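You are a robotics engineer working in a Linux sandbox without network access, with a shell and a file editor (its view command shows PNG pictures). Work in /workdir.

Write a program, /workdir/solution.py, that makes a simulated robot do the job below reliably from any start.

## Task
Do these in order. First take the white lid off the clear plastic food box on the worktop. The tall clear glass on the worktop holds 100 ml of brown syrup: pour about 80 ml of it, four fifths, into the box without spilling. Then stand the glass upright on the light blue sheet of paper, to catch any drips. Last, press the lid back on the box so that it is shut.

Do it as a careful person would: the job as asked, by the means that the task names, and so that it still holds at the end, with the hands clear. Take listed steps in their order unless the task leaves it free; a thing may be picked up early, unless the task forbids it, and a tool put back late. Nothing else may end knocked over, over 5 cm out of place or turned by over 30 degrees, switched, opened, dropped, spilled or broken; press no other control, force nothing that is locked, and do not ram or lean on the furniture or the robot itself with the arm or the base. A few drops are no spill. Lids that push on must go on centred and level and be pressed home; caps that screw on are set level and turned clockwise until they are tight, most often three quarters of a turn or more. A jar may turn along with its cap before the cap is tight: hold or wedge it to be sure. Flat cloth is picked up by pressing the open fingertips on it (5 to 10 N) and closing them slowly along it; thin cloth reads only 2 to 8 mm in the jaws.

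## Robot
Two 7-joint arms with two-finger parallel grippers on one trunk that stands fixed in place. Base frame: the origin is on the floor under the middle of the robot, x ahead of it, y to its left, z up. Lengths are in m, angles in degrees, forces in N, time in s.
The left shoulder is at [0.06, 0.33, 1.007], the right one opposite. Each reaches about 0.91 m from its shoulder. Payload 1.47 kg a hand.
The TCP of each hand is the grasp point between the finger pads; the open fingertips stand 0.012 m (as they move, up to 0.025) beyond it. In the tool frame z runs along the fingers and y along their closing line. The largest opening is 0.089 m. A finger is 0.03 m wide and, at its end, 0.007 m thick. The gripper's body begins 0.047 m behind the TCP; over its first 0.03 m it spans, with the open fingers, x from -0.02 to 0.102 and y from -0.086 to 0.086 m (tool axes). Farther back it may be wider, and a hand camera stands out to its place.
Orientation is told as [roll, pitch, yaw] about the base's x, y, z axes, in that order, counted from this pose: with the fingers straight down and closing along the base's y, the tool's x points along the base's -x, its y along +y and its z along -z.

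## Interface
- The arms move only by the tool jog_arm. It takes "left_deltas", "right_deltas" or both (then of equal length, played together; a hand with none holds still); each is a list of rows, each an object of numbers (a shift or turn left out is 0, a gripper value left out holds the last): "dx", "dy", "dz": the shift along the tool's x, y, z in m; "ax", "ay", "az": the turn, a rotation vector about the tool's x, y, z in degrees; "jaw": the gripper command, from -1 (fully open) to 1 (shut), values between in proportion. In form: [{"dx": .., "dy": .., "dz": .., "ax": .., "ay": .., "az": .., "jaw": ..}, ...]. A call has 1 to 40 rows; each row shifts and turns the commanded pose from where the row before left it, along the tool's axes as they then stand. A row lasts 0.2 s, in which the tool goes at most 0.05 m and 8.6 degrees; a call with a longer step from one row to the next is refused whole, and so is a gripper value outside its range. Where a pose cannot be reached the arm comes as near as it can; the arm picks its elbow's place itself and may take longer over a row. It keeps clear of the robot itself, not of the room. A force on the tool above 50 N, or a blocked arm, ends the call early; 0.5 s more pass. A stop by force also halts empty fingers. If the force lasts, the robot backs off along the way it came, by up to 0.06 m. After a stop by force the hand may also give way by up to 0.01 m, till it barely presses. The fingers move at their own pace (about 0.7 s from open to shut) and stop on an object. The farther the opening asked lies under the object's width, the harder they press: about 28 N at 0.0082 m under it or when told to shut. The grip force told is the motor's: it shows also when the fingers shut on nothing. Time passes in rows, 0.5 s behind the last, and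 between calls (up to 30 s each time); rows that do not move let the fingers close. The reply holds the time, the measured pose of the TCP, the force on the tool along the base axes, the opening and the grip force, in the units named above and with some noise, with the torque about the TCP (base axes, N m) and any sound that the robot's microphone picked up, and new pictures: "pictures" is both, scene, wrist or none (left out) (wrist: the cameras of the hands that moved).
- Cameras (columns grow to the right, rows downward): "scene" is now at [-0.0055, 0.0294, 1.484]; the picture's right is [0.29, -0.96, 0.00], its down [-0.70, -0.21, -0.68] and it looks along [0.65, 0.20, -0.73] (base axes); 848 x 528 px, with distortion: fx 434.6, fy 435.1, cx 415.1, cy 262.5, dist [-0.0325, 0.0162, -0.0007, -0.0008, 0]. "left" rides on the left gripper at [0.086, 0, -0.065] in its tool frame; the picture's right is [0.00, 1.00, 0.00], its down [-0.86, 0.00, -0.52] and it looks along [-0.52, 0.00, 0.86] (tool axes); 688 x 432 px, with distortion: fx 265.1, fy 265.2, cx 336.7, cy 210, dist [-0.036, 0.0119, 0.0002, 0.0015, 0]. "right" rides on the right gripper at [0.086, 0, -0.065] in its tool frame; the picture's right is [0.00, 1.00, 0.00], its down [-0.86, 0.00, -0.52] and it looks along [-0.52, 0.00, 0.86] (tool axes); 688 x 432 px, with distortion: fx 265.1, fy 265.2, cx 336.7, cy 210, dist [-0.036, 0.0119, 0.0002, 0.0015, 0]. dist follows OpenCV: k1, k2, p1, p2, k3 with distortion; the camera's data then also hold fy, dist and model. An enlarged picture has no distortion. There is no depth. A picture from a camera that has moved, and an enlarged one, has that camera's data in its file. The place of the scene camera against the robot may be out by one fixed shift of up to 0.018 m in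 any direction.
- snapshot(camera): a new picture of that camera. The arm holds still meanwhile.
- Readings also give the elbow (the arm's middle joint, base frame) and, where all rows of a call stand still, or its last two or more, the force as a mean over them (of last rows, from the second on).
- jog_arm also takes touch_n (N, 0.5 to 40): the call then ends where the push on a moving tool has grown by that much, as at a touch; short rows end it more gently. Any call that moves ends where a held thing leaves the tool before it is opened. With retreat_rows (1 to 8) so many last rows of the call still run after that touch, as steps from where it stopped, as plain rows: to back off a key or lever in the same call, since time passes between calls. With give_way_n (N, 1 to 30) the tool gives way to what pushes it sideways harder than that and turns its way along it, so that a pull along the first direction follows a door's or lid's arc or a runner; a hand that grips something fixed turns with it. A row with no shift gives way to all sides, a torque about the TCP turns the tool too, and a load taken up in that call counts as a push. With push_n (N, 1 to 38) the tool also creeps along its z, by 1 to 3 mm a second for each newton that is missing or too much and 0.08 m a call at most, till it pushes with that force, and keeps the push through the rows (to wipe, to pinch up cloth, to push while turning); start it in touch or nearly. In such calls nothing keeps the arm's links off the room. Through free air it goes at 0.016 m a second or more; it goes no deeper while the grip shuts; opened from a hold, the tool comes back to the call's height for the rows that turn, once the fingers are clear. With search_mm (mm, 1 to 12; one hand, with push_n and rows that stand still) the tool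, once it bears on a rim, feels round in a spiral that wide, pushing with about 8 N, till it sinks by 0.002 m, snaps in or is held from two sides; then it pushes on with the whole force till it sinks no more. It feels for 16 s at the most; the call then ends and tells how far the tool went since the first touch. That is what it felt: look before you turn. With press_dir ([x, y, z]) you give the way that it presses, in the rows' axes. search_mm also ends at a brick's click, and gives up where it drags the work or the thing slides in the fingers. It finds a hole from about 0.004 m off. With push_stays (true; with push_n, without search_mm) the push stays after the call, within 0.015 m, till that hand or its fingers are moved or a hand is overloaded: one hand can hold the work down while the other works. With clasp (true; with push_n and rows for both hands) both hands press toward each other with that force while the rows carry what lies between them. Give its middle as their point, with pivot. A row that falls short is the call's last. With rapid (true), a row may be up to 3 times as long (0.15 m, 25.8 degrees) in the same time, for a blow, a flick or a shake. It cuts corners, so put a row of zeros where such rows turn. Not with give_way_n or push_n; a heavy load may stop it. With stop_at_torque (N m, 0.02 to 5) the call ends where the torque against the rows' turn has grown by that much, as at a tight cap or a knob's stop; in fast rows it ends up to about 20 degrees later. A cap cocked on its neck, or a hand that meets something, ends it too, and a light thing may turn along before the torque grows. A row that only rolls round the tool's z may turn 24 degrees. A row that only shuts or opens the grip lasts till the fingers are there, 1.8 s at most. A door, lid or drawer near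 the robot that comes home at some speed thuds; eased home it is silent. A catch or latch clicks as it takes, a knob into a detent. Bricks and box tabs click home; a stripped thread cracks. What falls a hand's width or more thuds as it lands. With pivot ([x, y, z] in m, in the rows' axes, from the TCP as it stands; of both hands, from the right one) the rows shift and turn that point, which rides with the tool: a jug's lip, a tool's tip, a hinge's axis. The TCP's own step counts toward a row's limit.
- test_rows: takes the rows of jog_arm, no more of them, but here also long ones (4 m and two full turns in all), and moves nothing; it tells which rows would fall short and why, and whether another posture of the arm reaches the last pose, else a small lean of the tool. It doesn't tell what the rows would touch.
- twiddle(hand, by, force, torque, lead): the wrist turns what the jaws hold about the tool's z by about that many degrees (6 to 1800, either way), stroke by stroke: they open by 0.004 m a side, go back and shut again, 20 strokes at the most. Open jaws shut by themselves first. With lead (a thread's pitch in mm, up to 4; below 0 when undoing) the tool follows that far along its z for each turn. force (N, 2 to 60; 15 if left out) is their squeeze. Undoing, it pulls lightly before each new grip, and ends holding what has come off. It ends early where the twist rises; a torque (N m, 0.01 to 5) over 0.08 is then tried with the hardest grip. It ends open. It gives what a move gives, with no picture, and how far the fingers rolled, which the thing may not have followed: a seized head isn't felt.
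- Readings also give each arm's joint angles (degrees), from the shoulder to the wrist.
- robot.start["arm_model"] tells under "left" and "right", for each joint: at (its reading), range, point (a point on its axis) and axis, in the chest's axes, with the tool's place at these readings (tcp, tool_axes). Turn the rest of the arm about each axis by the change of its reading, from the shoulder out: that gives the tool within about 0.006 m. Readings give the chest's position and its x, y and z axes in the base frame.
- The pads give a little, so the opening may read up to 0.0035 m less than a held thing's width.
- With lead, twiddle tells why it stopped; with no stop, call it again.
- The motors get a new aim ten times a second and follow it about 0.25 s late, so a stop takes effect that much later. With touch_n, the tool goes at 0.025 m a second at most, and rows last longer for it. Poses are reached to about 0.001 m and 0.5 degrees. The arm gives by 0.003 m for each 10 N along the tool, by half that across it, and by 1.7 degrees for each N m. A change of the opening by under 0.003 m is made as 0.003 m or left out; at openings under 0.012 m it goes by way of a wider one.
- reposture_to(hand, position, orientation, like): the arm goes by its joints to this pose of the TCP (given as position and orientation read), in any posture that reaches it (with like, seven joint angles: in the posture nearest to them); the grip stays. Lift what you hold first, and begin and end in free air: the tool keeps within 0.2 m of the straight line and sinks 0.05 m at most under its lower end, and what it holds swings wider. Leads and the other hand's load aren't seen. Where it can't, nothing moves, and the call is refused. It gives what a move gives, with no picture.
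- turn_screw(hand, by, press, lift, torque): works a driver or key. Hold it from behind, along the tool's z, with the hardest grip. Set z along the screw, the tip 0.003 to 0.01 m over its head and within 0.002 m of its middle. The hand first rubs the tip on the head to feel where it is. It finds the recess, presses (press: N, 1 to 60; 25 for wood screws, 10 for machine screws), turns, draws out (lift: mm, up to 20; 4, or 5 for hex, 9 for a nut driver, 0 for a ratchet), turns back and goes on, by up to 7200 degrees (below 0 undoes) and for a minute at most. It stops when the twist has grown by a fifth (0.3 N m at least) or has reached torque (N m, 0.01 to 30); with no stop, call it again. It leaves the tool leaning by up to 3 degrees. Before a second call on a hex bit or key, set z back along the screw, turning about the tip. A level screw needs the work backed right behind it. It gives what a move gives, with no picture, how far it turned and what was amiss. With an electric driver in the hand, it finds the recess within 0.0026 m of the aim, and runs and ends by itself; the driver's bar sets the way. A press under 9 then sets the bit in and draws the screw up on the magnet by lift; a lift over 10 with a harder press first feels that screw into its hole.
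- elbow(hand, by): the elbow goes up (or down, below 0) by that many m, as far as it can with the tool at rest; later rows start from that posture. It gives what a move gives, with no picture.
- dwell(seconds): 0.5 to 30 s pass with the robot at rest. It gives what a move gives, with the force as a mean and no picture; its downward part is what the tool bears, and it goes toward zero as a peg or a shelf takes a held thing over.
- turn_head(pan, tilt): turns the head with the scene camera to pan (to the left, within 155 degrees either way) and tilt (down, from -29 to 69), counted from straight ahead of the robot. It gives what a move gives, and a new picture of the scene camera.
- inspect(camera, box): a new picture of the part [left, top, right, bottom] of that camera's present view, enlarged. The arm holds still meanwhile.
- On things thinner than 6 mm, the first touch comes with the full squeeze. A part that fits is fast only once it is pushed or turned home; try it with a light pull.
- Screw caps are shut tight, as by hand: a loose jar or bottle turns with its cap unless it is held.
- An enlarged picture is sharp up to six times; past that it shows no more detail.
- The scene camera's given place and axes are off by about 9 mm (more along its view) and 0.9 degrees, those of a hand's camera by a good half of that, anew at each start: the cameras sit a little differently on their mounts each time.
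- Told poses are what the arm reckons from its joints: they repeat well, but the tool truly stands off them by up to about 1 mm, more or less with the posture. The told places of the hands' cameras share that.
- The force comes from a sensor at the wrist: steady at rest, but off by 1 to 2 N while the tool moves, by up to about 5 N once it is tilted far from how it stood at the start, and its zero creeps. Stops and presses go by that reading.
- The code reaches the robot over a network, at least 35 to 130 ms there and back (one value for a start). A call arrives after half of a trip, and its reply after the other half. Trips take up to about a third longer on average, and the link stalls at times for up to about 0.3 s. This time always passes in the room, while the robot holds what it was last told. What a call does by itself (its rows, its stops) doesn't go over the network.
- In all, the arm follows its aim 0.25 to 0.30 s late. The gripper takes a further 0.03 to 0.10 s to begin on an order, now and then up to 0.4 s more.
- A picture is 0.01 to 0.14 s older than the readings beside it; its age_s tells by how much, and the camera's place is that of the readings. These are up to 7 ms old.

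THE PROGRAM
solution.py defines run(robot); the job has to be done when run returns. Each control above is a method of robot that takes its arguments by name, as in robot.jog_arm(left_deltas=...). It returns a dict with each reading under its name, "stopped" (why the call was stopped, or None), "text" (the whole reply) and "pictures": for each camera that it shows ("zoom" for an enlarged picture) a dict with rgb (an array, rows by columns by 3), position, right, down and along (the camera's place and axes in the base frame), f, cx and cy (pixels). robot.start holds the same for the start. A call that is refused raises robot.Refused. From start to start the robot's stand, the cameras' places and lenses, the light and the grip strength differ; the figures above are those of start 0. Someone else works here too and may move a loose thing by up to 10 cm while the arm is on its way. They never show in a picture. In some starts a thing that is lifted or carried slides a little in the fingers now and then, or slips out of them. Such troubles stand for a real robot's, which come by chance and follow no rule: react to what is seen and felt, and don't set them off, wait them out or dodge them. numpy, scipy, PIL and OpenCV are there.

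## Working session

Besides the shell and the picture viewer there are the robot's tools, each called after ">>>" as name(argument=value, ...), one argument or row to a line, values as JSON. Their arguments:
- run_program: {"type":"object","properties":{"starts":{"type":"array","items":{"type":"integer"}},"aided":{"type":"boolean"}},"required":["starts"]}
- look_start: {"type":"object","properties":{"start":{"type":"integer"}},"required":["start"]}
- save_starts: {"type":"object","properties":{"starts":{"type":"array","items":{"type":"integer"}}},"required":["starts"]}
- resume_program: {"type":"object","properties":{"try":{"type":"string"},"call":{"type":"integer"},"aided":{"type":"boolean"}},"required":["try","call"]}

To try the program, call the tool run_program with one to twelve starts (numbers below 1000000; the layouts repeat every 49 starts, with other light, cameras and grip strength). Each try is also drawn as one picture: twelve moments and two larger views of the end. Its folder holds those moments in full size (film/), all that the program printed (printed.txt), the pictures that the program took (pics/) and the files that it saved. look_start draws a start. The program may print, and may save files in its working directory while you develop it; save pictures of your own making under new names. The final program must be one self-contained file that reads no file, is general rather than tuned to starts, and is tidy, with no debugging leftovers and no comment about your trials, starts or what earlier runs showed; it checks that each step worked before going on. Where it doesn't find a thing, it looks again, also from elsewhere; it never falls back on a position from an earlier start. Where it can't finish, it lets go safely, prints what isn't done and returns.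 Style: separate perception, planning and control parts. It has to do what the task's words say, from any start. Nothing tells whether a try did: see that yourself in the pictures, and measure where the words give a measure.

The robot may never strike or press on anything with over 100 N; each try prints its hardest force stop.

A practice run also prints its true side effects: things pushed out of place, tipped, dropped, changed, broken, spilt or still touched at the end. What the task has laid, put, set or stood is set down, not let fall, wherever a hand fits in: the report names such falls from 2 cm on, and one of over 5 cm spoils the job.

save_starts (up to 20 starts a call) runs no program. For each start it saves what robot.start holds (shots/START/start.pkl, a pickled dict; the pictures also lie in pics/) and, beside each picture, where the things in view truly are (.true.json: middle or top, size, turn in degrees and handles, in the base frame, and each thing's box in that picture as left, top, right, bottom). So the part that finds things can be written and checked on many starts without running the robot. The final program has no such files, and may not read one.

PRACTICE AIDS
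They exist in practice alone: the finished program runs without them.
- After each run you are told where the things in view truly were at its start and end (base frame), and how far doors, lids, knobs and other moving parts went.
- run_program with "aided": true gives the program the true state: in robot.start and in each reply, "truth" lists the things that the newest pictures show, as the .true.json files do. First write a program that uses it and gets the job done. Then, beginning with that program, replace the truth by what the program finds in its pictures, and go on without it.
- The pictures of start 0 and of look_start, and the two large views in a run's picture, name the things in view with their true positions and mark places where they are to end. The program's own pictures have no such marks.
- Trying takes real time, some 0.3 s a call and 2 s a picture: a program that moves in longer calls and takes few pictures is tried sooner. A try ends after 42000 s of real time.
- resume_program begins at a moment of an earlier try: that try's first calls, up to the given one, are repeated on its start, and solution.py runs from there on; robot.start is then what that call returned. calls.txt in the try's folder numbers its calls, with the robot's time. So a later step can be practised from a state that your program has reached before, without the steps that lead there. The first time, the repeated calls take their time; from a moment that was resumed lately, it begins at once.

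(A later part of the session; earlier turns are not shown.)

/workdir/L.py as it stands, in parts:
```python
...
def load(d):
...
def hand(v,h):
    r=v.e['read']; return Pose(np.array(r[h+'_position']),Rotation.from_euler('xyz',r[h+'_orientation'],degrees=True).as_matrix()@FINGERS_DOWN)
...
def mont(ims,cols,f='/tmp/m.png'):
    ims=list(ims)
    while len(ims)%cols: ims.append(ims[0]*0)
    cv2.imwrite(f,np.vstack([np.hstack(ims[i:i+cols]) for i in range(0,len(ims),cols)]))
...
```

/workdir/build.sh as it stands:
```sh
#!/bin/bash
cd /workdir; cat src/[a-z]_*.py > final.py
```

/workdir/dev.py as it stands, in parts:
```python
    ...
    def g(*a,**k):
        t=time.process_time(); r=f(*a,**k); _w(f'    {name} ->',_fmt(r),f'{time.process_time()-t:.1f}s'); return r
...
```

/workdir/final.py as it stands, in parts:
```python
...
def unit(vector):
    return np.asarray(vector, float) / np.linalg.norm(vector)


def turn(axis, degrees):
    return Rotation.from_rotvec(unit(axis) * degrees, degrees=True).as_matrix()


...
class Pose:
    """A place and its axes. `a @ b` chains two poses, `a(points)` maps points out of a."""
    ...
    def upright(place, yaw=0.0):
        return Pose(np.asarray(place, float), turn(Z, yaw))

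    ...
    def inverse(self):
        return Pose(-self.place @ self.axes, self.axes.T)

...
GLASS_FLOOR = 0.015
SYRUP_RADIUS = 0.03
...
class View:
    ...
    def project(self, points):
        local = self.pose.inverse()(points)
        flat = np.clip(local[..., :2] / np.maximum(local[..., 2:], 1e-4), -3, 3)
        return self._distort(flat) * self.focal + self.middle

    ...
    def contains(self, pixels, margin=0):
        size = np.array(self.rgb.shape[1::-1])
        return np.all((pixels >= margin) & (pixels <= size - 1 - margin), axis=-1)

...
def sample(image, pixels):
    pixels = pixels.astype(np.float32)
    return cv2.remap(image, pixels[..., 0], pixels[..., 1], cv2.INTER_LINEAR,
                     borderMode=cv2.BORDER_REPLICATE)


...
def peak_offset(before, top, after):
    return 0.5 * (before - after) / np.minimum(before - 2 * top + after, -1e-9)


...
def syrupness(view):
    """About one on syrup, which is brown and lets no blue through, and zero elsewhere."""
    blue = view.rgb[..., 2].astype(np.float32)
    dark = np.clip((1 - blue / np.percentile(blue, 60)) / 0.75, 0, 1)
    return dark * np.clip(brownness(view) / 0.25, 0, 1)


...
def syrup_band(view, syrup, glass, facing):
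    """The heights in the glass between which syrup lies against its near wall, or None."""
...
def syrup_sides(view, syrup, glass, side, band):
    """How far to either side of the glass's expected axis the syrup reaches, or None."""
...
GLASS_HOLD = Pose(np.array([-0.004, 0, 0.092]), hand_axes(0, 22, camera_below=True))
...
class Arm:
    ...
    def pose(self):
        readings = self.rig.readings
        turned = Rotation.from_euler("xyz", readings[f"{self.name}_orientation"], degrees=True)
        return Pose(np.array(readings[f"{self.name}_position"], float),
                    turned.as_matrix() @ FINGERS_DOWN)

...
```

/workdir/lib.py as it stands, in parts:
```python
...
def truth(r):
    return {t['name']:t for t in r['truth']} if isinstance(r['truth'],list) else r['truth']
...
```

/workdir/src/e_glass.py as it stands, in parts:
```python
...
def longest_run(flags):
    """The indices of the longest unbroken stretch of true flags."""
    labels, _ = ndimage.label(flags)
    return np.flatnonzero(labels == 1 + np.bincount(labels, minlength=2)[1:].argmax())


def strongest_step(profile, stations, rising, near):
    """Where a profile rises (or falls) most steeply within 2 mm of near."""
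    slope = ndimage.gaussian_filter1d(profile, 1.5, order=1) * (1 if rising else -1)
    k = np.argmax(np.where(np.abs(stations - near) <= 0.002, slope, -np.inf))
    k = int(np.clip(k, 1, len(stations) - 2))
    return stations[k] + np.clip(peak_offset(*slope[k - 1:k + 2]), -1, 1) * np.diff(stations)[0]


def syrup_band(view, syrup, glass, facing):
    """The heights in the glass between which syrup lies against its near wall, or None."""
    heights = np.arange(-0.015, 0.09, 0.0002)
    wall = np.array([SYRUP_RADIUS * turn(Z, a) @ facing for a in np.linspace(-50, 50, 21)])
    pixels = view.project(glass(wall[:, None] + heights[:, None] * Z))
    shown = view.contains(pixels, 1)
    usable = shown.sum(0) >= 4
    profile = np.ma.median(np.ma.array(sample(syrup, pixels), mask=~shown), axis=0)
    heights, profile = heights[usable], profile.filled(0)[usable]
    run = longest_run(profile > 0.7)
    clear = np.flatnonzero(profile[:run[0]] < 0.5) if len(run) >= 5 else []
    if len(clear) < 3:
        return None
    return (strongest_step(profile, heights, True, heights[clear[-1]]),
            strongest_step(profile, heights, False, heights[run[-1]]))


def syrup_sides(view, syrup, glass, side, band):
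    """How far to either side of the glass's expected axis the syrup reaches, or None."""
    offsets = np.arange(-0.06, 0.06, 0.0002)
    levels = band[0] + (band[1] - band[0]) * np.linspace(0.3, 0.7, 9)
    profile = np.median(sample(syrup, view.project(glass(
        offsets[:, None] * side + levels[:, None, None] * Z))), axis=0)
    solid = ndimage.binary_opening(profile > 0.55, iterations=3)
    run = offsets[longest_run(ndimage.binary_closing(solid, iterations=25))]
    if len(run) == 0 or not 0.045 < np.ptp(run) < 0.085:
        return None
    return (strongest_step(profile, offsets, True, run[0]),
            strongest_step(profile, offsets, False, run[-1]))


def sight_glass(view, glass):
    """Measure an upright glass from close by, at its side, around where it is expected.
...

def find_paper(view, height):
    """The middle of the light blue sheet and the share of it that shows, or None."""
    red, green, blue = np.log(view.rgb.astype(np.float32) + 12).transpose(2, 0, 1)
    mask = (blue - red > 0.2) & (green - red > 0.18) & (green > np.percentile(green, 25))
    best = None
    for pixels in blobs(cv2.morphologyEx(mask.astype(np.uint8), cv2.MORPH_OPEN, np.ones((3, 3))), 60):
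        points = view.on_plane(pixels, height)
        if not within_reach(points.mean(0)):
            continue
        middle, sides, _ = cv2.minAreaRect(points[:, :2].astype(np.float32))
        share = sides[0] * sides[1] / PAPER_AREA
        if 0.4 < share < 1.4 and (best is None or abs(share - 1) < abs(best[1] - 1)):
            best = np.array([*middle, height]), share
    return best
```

View /tmp/m.png

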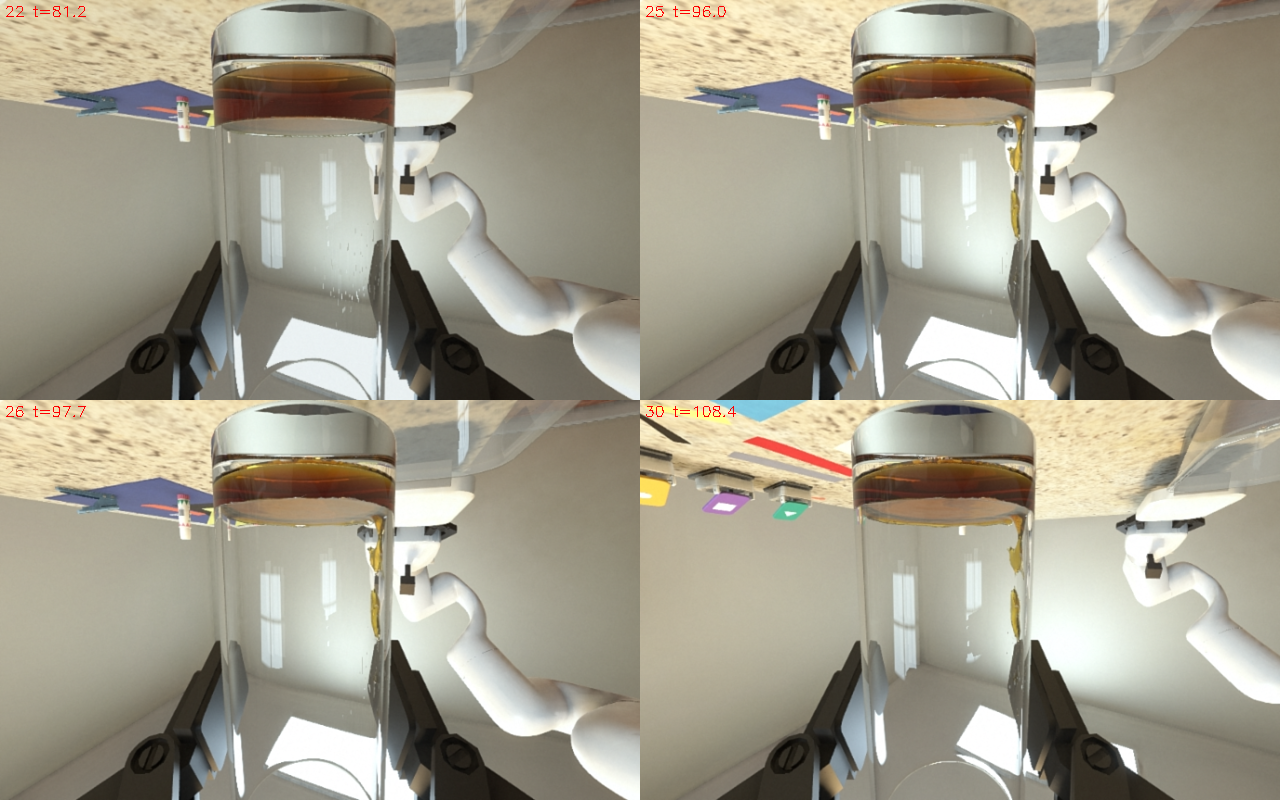

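View /workdir/runs/026_start17/film.png

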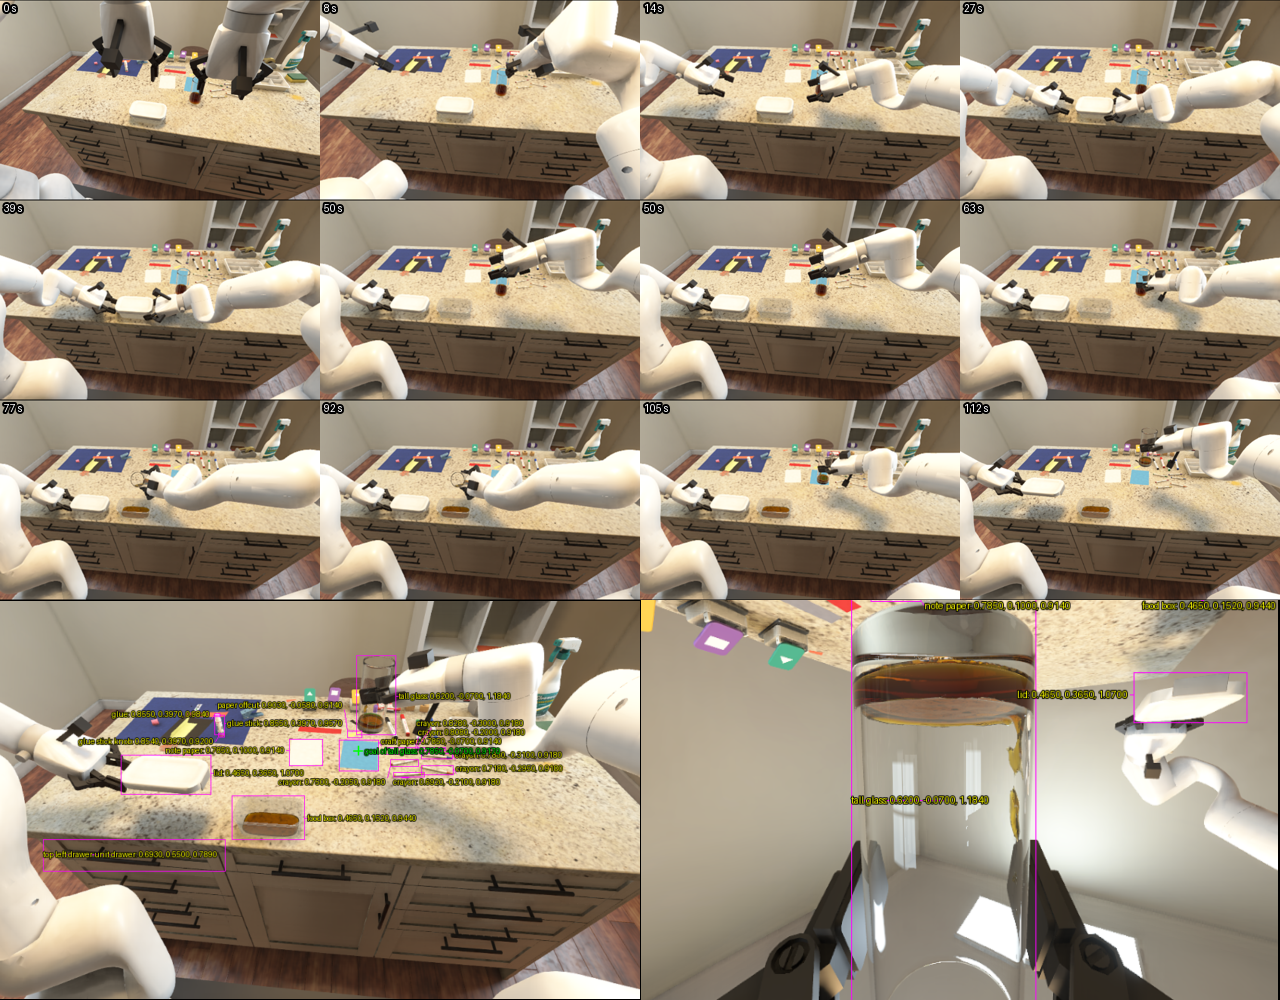

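```bash
cd /workdir && python - <<'E'
from L import *
V=load('026_start17'); ims=[]
for i in (19,22,25,30):
    v=V(i); g=hand(v,'right')@GLASS_HOLD.inverse(); syrup=syrupness(v)
    eye=g.inverse()(v.pose.place)*[1,1,0]; facing=unit(eye); side=np.cross(Z,facing)
    band=syrup_band(v,syrup,g,facing); print(i,band,band and syrup_sides(v,syrup,g,side,band), g.inverse()(v.pose.place))
    c=v.rgb[20:180,210:450,::-1]; ims.append(cv2.resize(c,None,fx=3,fy=3,interpolation=cv2.INTER_CUBIC))
    ims.append(cv2.resize(cv2.cvtColor(np.uint8(syrup[20:180,210:450]*255),cv2.COLOR_GRAY2BGR),None,fx=3,fy=3))
mont([cv2.resize(i,None,fx=.75,fy=.75,interpolation=cv2.INTER_AREA) for i in ims[0::2][1:]+ims[1::2][1:]],3)
E
```

```text
19 (np.float64(0.014864919894933777), np.float64(0.05331459653973598)) (np.float64(-0.031930393642187284), np.float64(0.03144152704477256)) [-0.09  0.    0.04]
22 (np.float64(0.014870997881889421), np.float64(0.027228089463710897)) (np.float64(-0.03169106913805025), np.float64(0.031458045142888476)) [-0.09  0.    0.04]
25 (np.float64(0.014550045850873071), np.float64(0.022992636404931648)) None [-0.09  0.    0.04]
30 (np.float64(0.014424768114090046), np.float64(0.02290362333655368)) None [-0.09  0.    0.04]
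```

View /tmp/m.png

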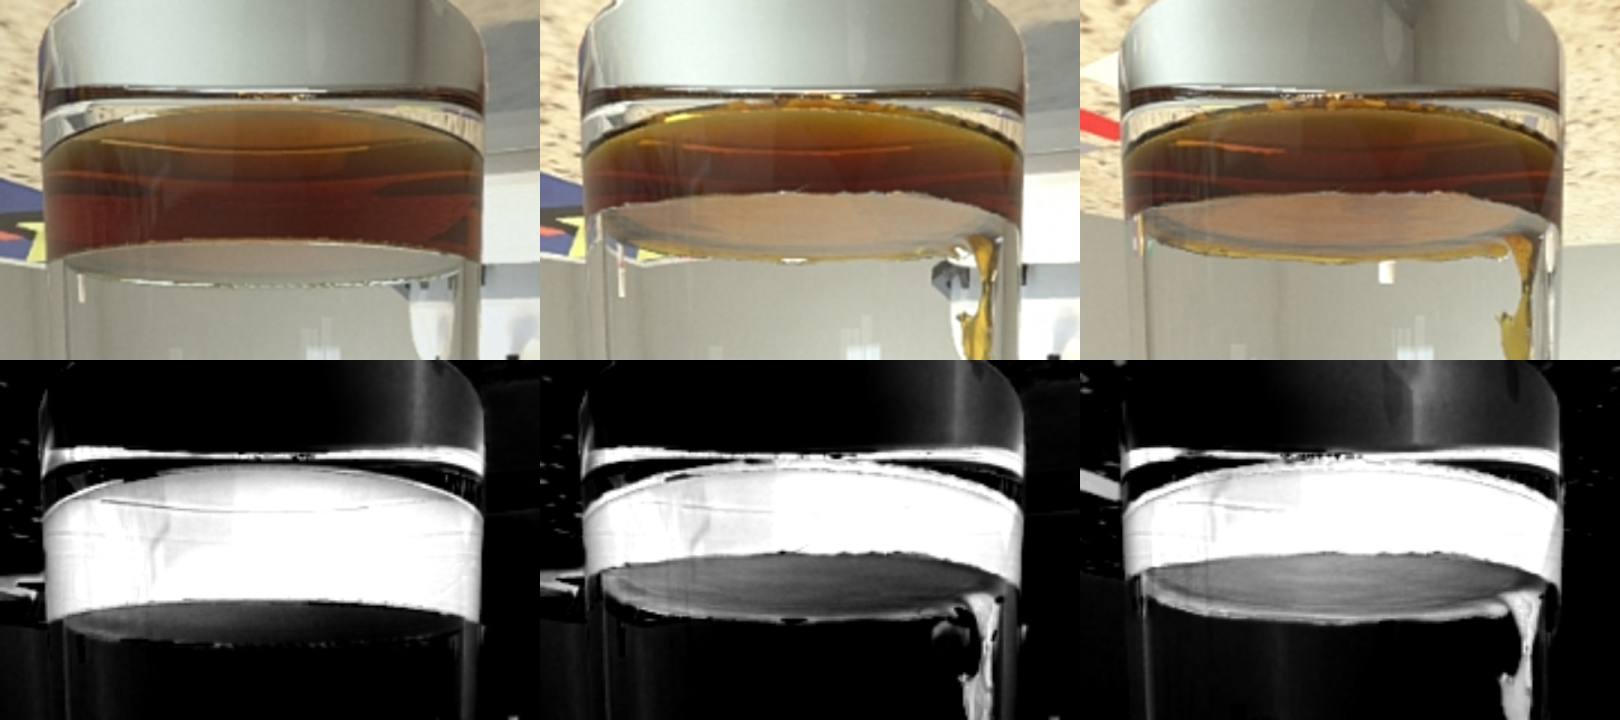

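```bash
cd /workdir && python - <<'E'
s=open('src/e_glass.py').read()
old=s[s.index('def strongest_step('):s.index('def find_paper(')]
new='''def strongest_step(profile, stations, rising, near):
    """Where a profile rises (or falls) most steeply within ten stations of the index near."""
    slope = ndimage.gaussian_filter1d(profile, 1.5, order=1) * (1 if rising else -1)
    k = np.argmax(np.where(np.abs(np.arange(len(slope)) - near) <= 10, slope, -np.inf))
    k = int(np.clip(k, 1, len(stations) - 2))
    return stations[k] + np.clip(peak_offset(*slope[k - 1:k + 2]), -1, 1) * np.diff(stations)[0]


def syrup_band(view, syrup, glass, eye):
    """The heights in the glass between which syrup lies against its near wall, or None."""
    heights = np.arange(-0.015, 0.09, 0.0002)
    wall = np.array([SYRUP_RADIUS * turn(Z, a) @ unit(eye) for a in np.linspace(-50, 50, 21)])
    pixels = view.project(glass(wall[:, None] + heights[:, None] * Z))
    shown = view.contains(pixels, 1)
    usable = shown.sum(0) >= 4
    profile = np.ma.median(np.ma.array(sample(syrup, pixels), mask=~shown), axis=0)
    heights, profile = heights[usable], profile.filled(0)[usable]
    run = longest_run(profile > 0.7)
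    clear = np.flatnonzero(profile[:run[0]] < 0.5) if len(run) >= 5 else []
    if len(clear) < 3:
        return None
    return (strongest_step(profile, heights, True, clear[-1]),
            strongest_step(profile, heights, False, run[-1]))


def syrup_sides(view, syrup, glass, eye, band):
    """The bearings (rad) of the syrup's two sides, from that of the expected axis, or None."""
    reach = np.linalg.norm(eye)
    bearings = np.linspace(-0.06, 0.06, 600) / reach
    ranges = (reach * np.cos(bearings)
              - np.sqrt(np.maximum(SYRUP_RADIUS ** 2 - (reach * np.sin(bearings)) ** 2, 0)))
    wall = eye + ranges[:, None] * Rotation.from_rotvec(bearings[:, None] * Z).apply(-unit(eye))
    levels = band[0] + (band[1] - band[0]) * np.linspace(0.25, 0.75, 9)
    profile = np.median(sample(syrup, view.project(glass(wall + levels[:, None, None] * Z))), axis=0)
    solid = ndimage.binary_opening(profile > 0.55, iterations=3)
    run = longest_run(ndimage.binary_closing(solid, iterations=25))
    if not 0.045 < len(run) * 0.0002 < 0.085:
        return None
    return (strongest_step(profile, bearings, True, run[0]),
            strongest_step(profile, bearings, False, run[-1]))


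def sight_glass(view, glass):
    """Measure an upright glass from close by, at its side, around where it is expected.

    Returns its pose and the depth of its syrup, or None.
    """
    syrup = syrupness(view)
    for _ in range(3):
        eye = glass.inverse()(view.pose.place) * [1, 1, 0]
        band = syrup_band(view, syrup, glass, eye)
        sides = band and syrup_sides(view, syrup, glass, eye, band)
        if not sides:
            return None
        reach = SYRUP_RADIUS / np.sin(np.ptp(sides) / 2)
        axis = eye - reach * turn(Z, np.degrees(np.mean(sides))) @ unit(eye)
        glass = Pose(glass(axis + (band[0] - GLASS_FLOOR) * Z), glass.axes)
    return glass, band[1] - band[0]


'''
open('src/e_glass.py','w').write(s.replace(old,new))
E
./build.sh; cat > tg.py <<'E'
from L import *
import glob
for d in sys.argv[1:]:
    V=load(d); out=[]
    for i,e in enumerate(V.log):
        if e['cam']!='right' or 'glass' not in e['where'].lower() and not e['where'].startswith(('measure','grip','stand','sight','close_in')): continue
        v=V(i); t=np.array(v.truth['tall glass']['centre'])-[0,0,.075]
        g=hand(v,'right')@GLASS_HOLD.inverse()
        if e['read']['right_finger_gap']>.07: g=Pose.upright(t+[.006,-.005,0],g.yaw)
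        s=sight_glass(v,g)
        out.append(f'{i}:None' if s is None else '(%.0f,%.0f,%.0f)%.1f'%(*((s[0].place-t)*1000),s[1]*1000))
    print(d[-11:],*out)
E
python tg.py runs/024_* runs/025_* runs/026*
```

```text
024_start31 (-0,1,-0)39.3 (-1,0,0)39.0 (-1,1,1)38.8 (-1,-1,-0)38.5 (-1,0,1)38.7 (-0,0,0)39.3
/024_start7 (-1,1,-0)39.3 (-1,1,-0)39.0 (-1,1,-0)38.9 (-1,-0,0)38.5 (0,2,0)38.6 (-1,2,0)39.1
025_start10 (-0,-0,-1)39.1 (-0,0,-1)39.2 (-1,0,0)38.8 (-0,-0,-1)38.7 (1,0,-1)38.9 (1,2,-1)39.4
025_start11 (1,0,-0)39.2 (-0,-0,-0)39.0 (0,-1,-0)38.9 (-0,-0,-1)38.8 (0,-0,-1)38.8 (1,0,-0)39.1
025_start12 (-0,-1,-1)39.1 (-0,-0,-0)39.1 19:None 20:None 21:None 22:None 23:None 24:None
025_start13 (2,0,-1)39.0 (1,-0,-2)39.1 (1,0,-2)39.0 (1,-0,-1)38.9 (1,-1,-2)39.2 (2,0,-2)39.2
025_start14 (0,1,-0)39.1 (0,0,-0)39.1 (-1,-0,1)38.6 (-0,-1,-0)38.4 (-0,1,0)38.8 (1,1,0)39.0
025_start15 (-1,0,-1)39.0 (-1,-0,-2)39.0 (-1,-0,-1)38.6 (-1,-0,-0)38.2 (-0,-1,-0)38.8 (-0,1,-1)39.2
025_start16 (0,1,-0)38.8 (-0,0,-1)38.9 (0,1,-1)38.8 (0,0,-1)38.4 (-0,-0,-0)38.8 (1,1,-0)39.0
025_start17 (-1,-0,-1)39.1 (-1,-0,-1)39.1 (-0,0,-1)38.8 (-1,-0,-1)38.4 (-0,-0,-1)38.8 (-0,-0,-1)39.1
/025_start8 (-0,0,-1)38.9 (-0,1,-1)39.0 (-0,-1,-0)38.7 (-0,-1,-1)38.6 (-1,-0,-0)38.8 (0,1,-1)39.4
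/025_start9 (0,1,-0)39.0 (0,1,-0)39.0 (-1,0,-0)38.8 (-0,-0,-0)38.3 (0,1,-0)38.6 (1,1,0)39.0
026_start17 (0,1,-1)39.3 (-0,-0,-1)39.0 (-1,-0,-0)38.7 (-1,-0,-1)12.6 (0,-0,-1)8.5 (0,-0,-1)8.5 (0,-0,-1)8.5 (-0,0,-1)8.5 (0,-0,-1)8.5 (0,-0,-1)8.5
```

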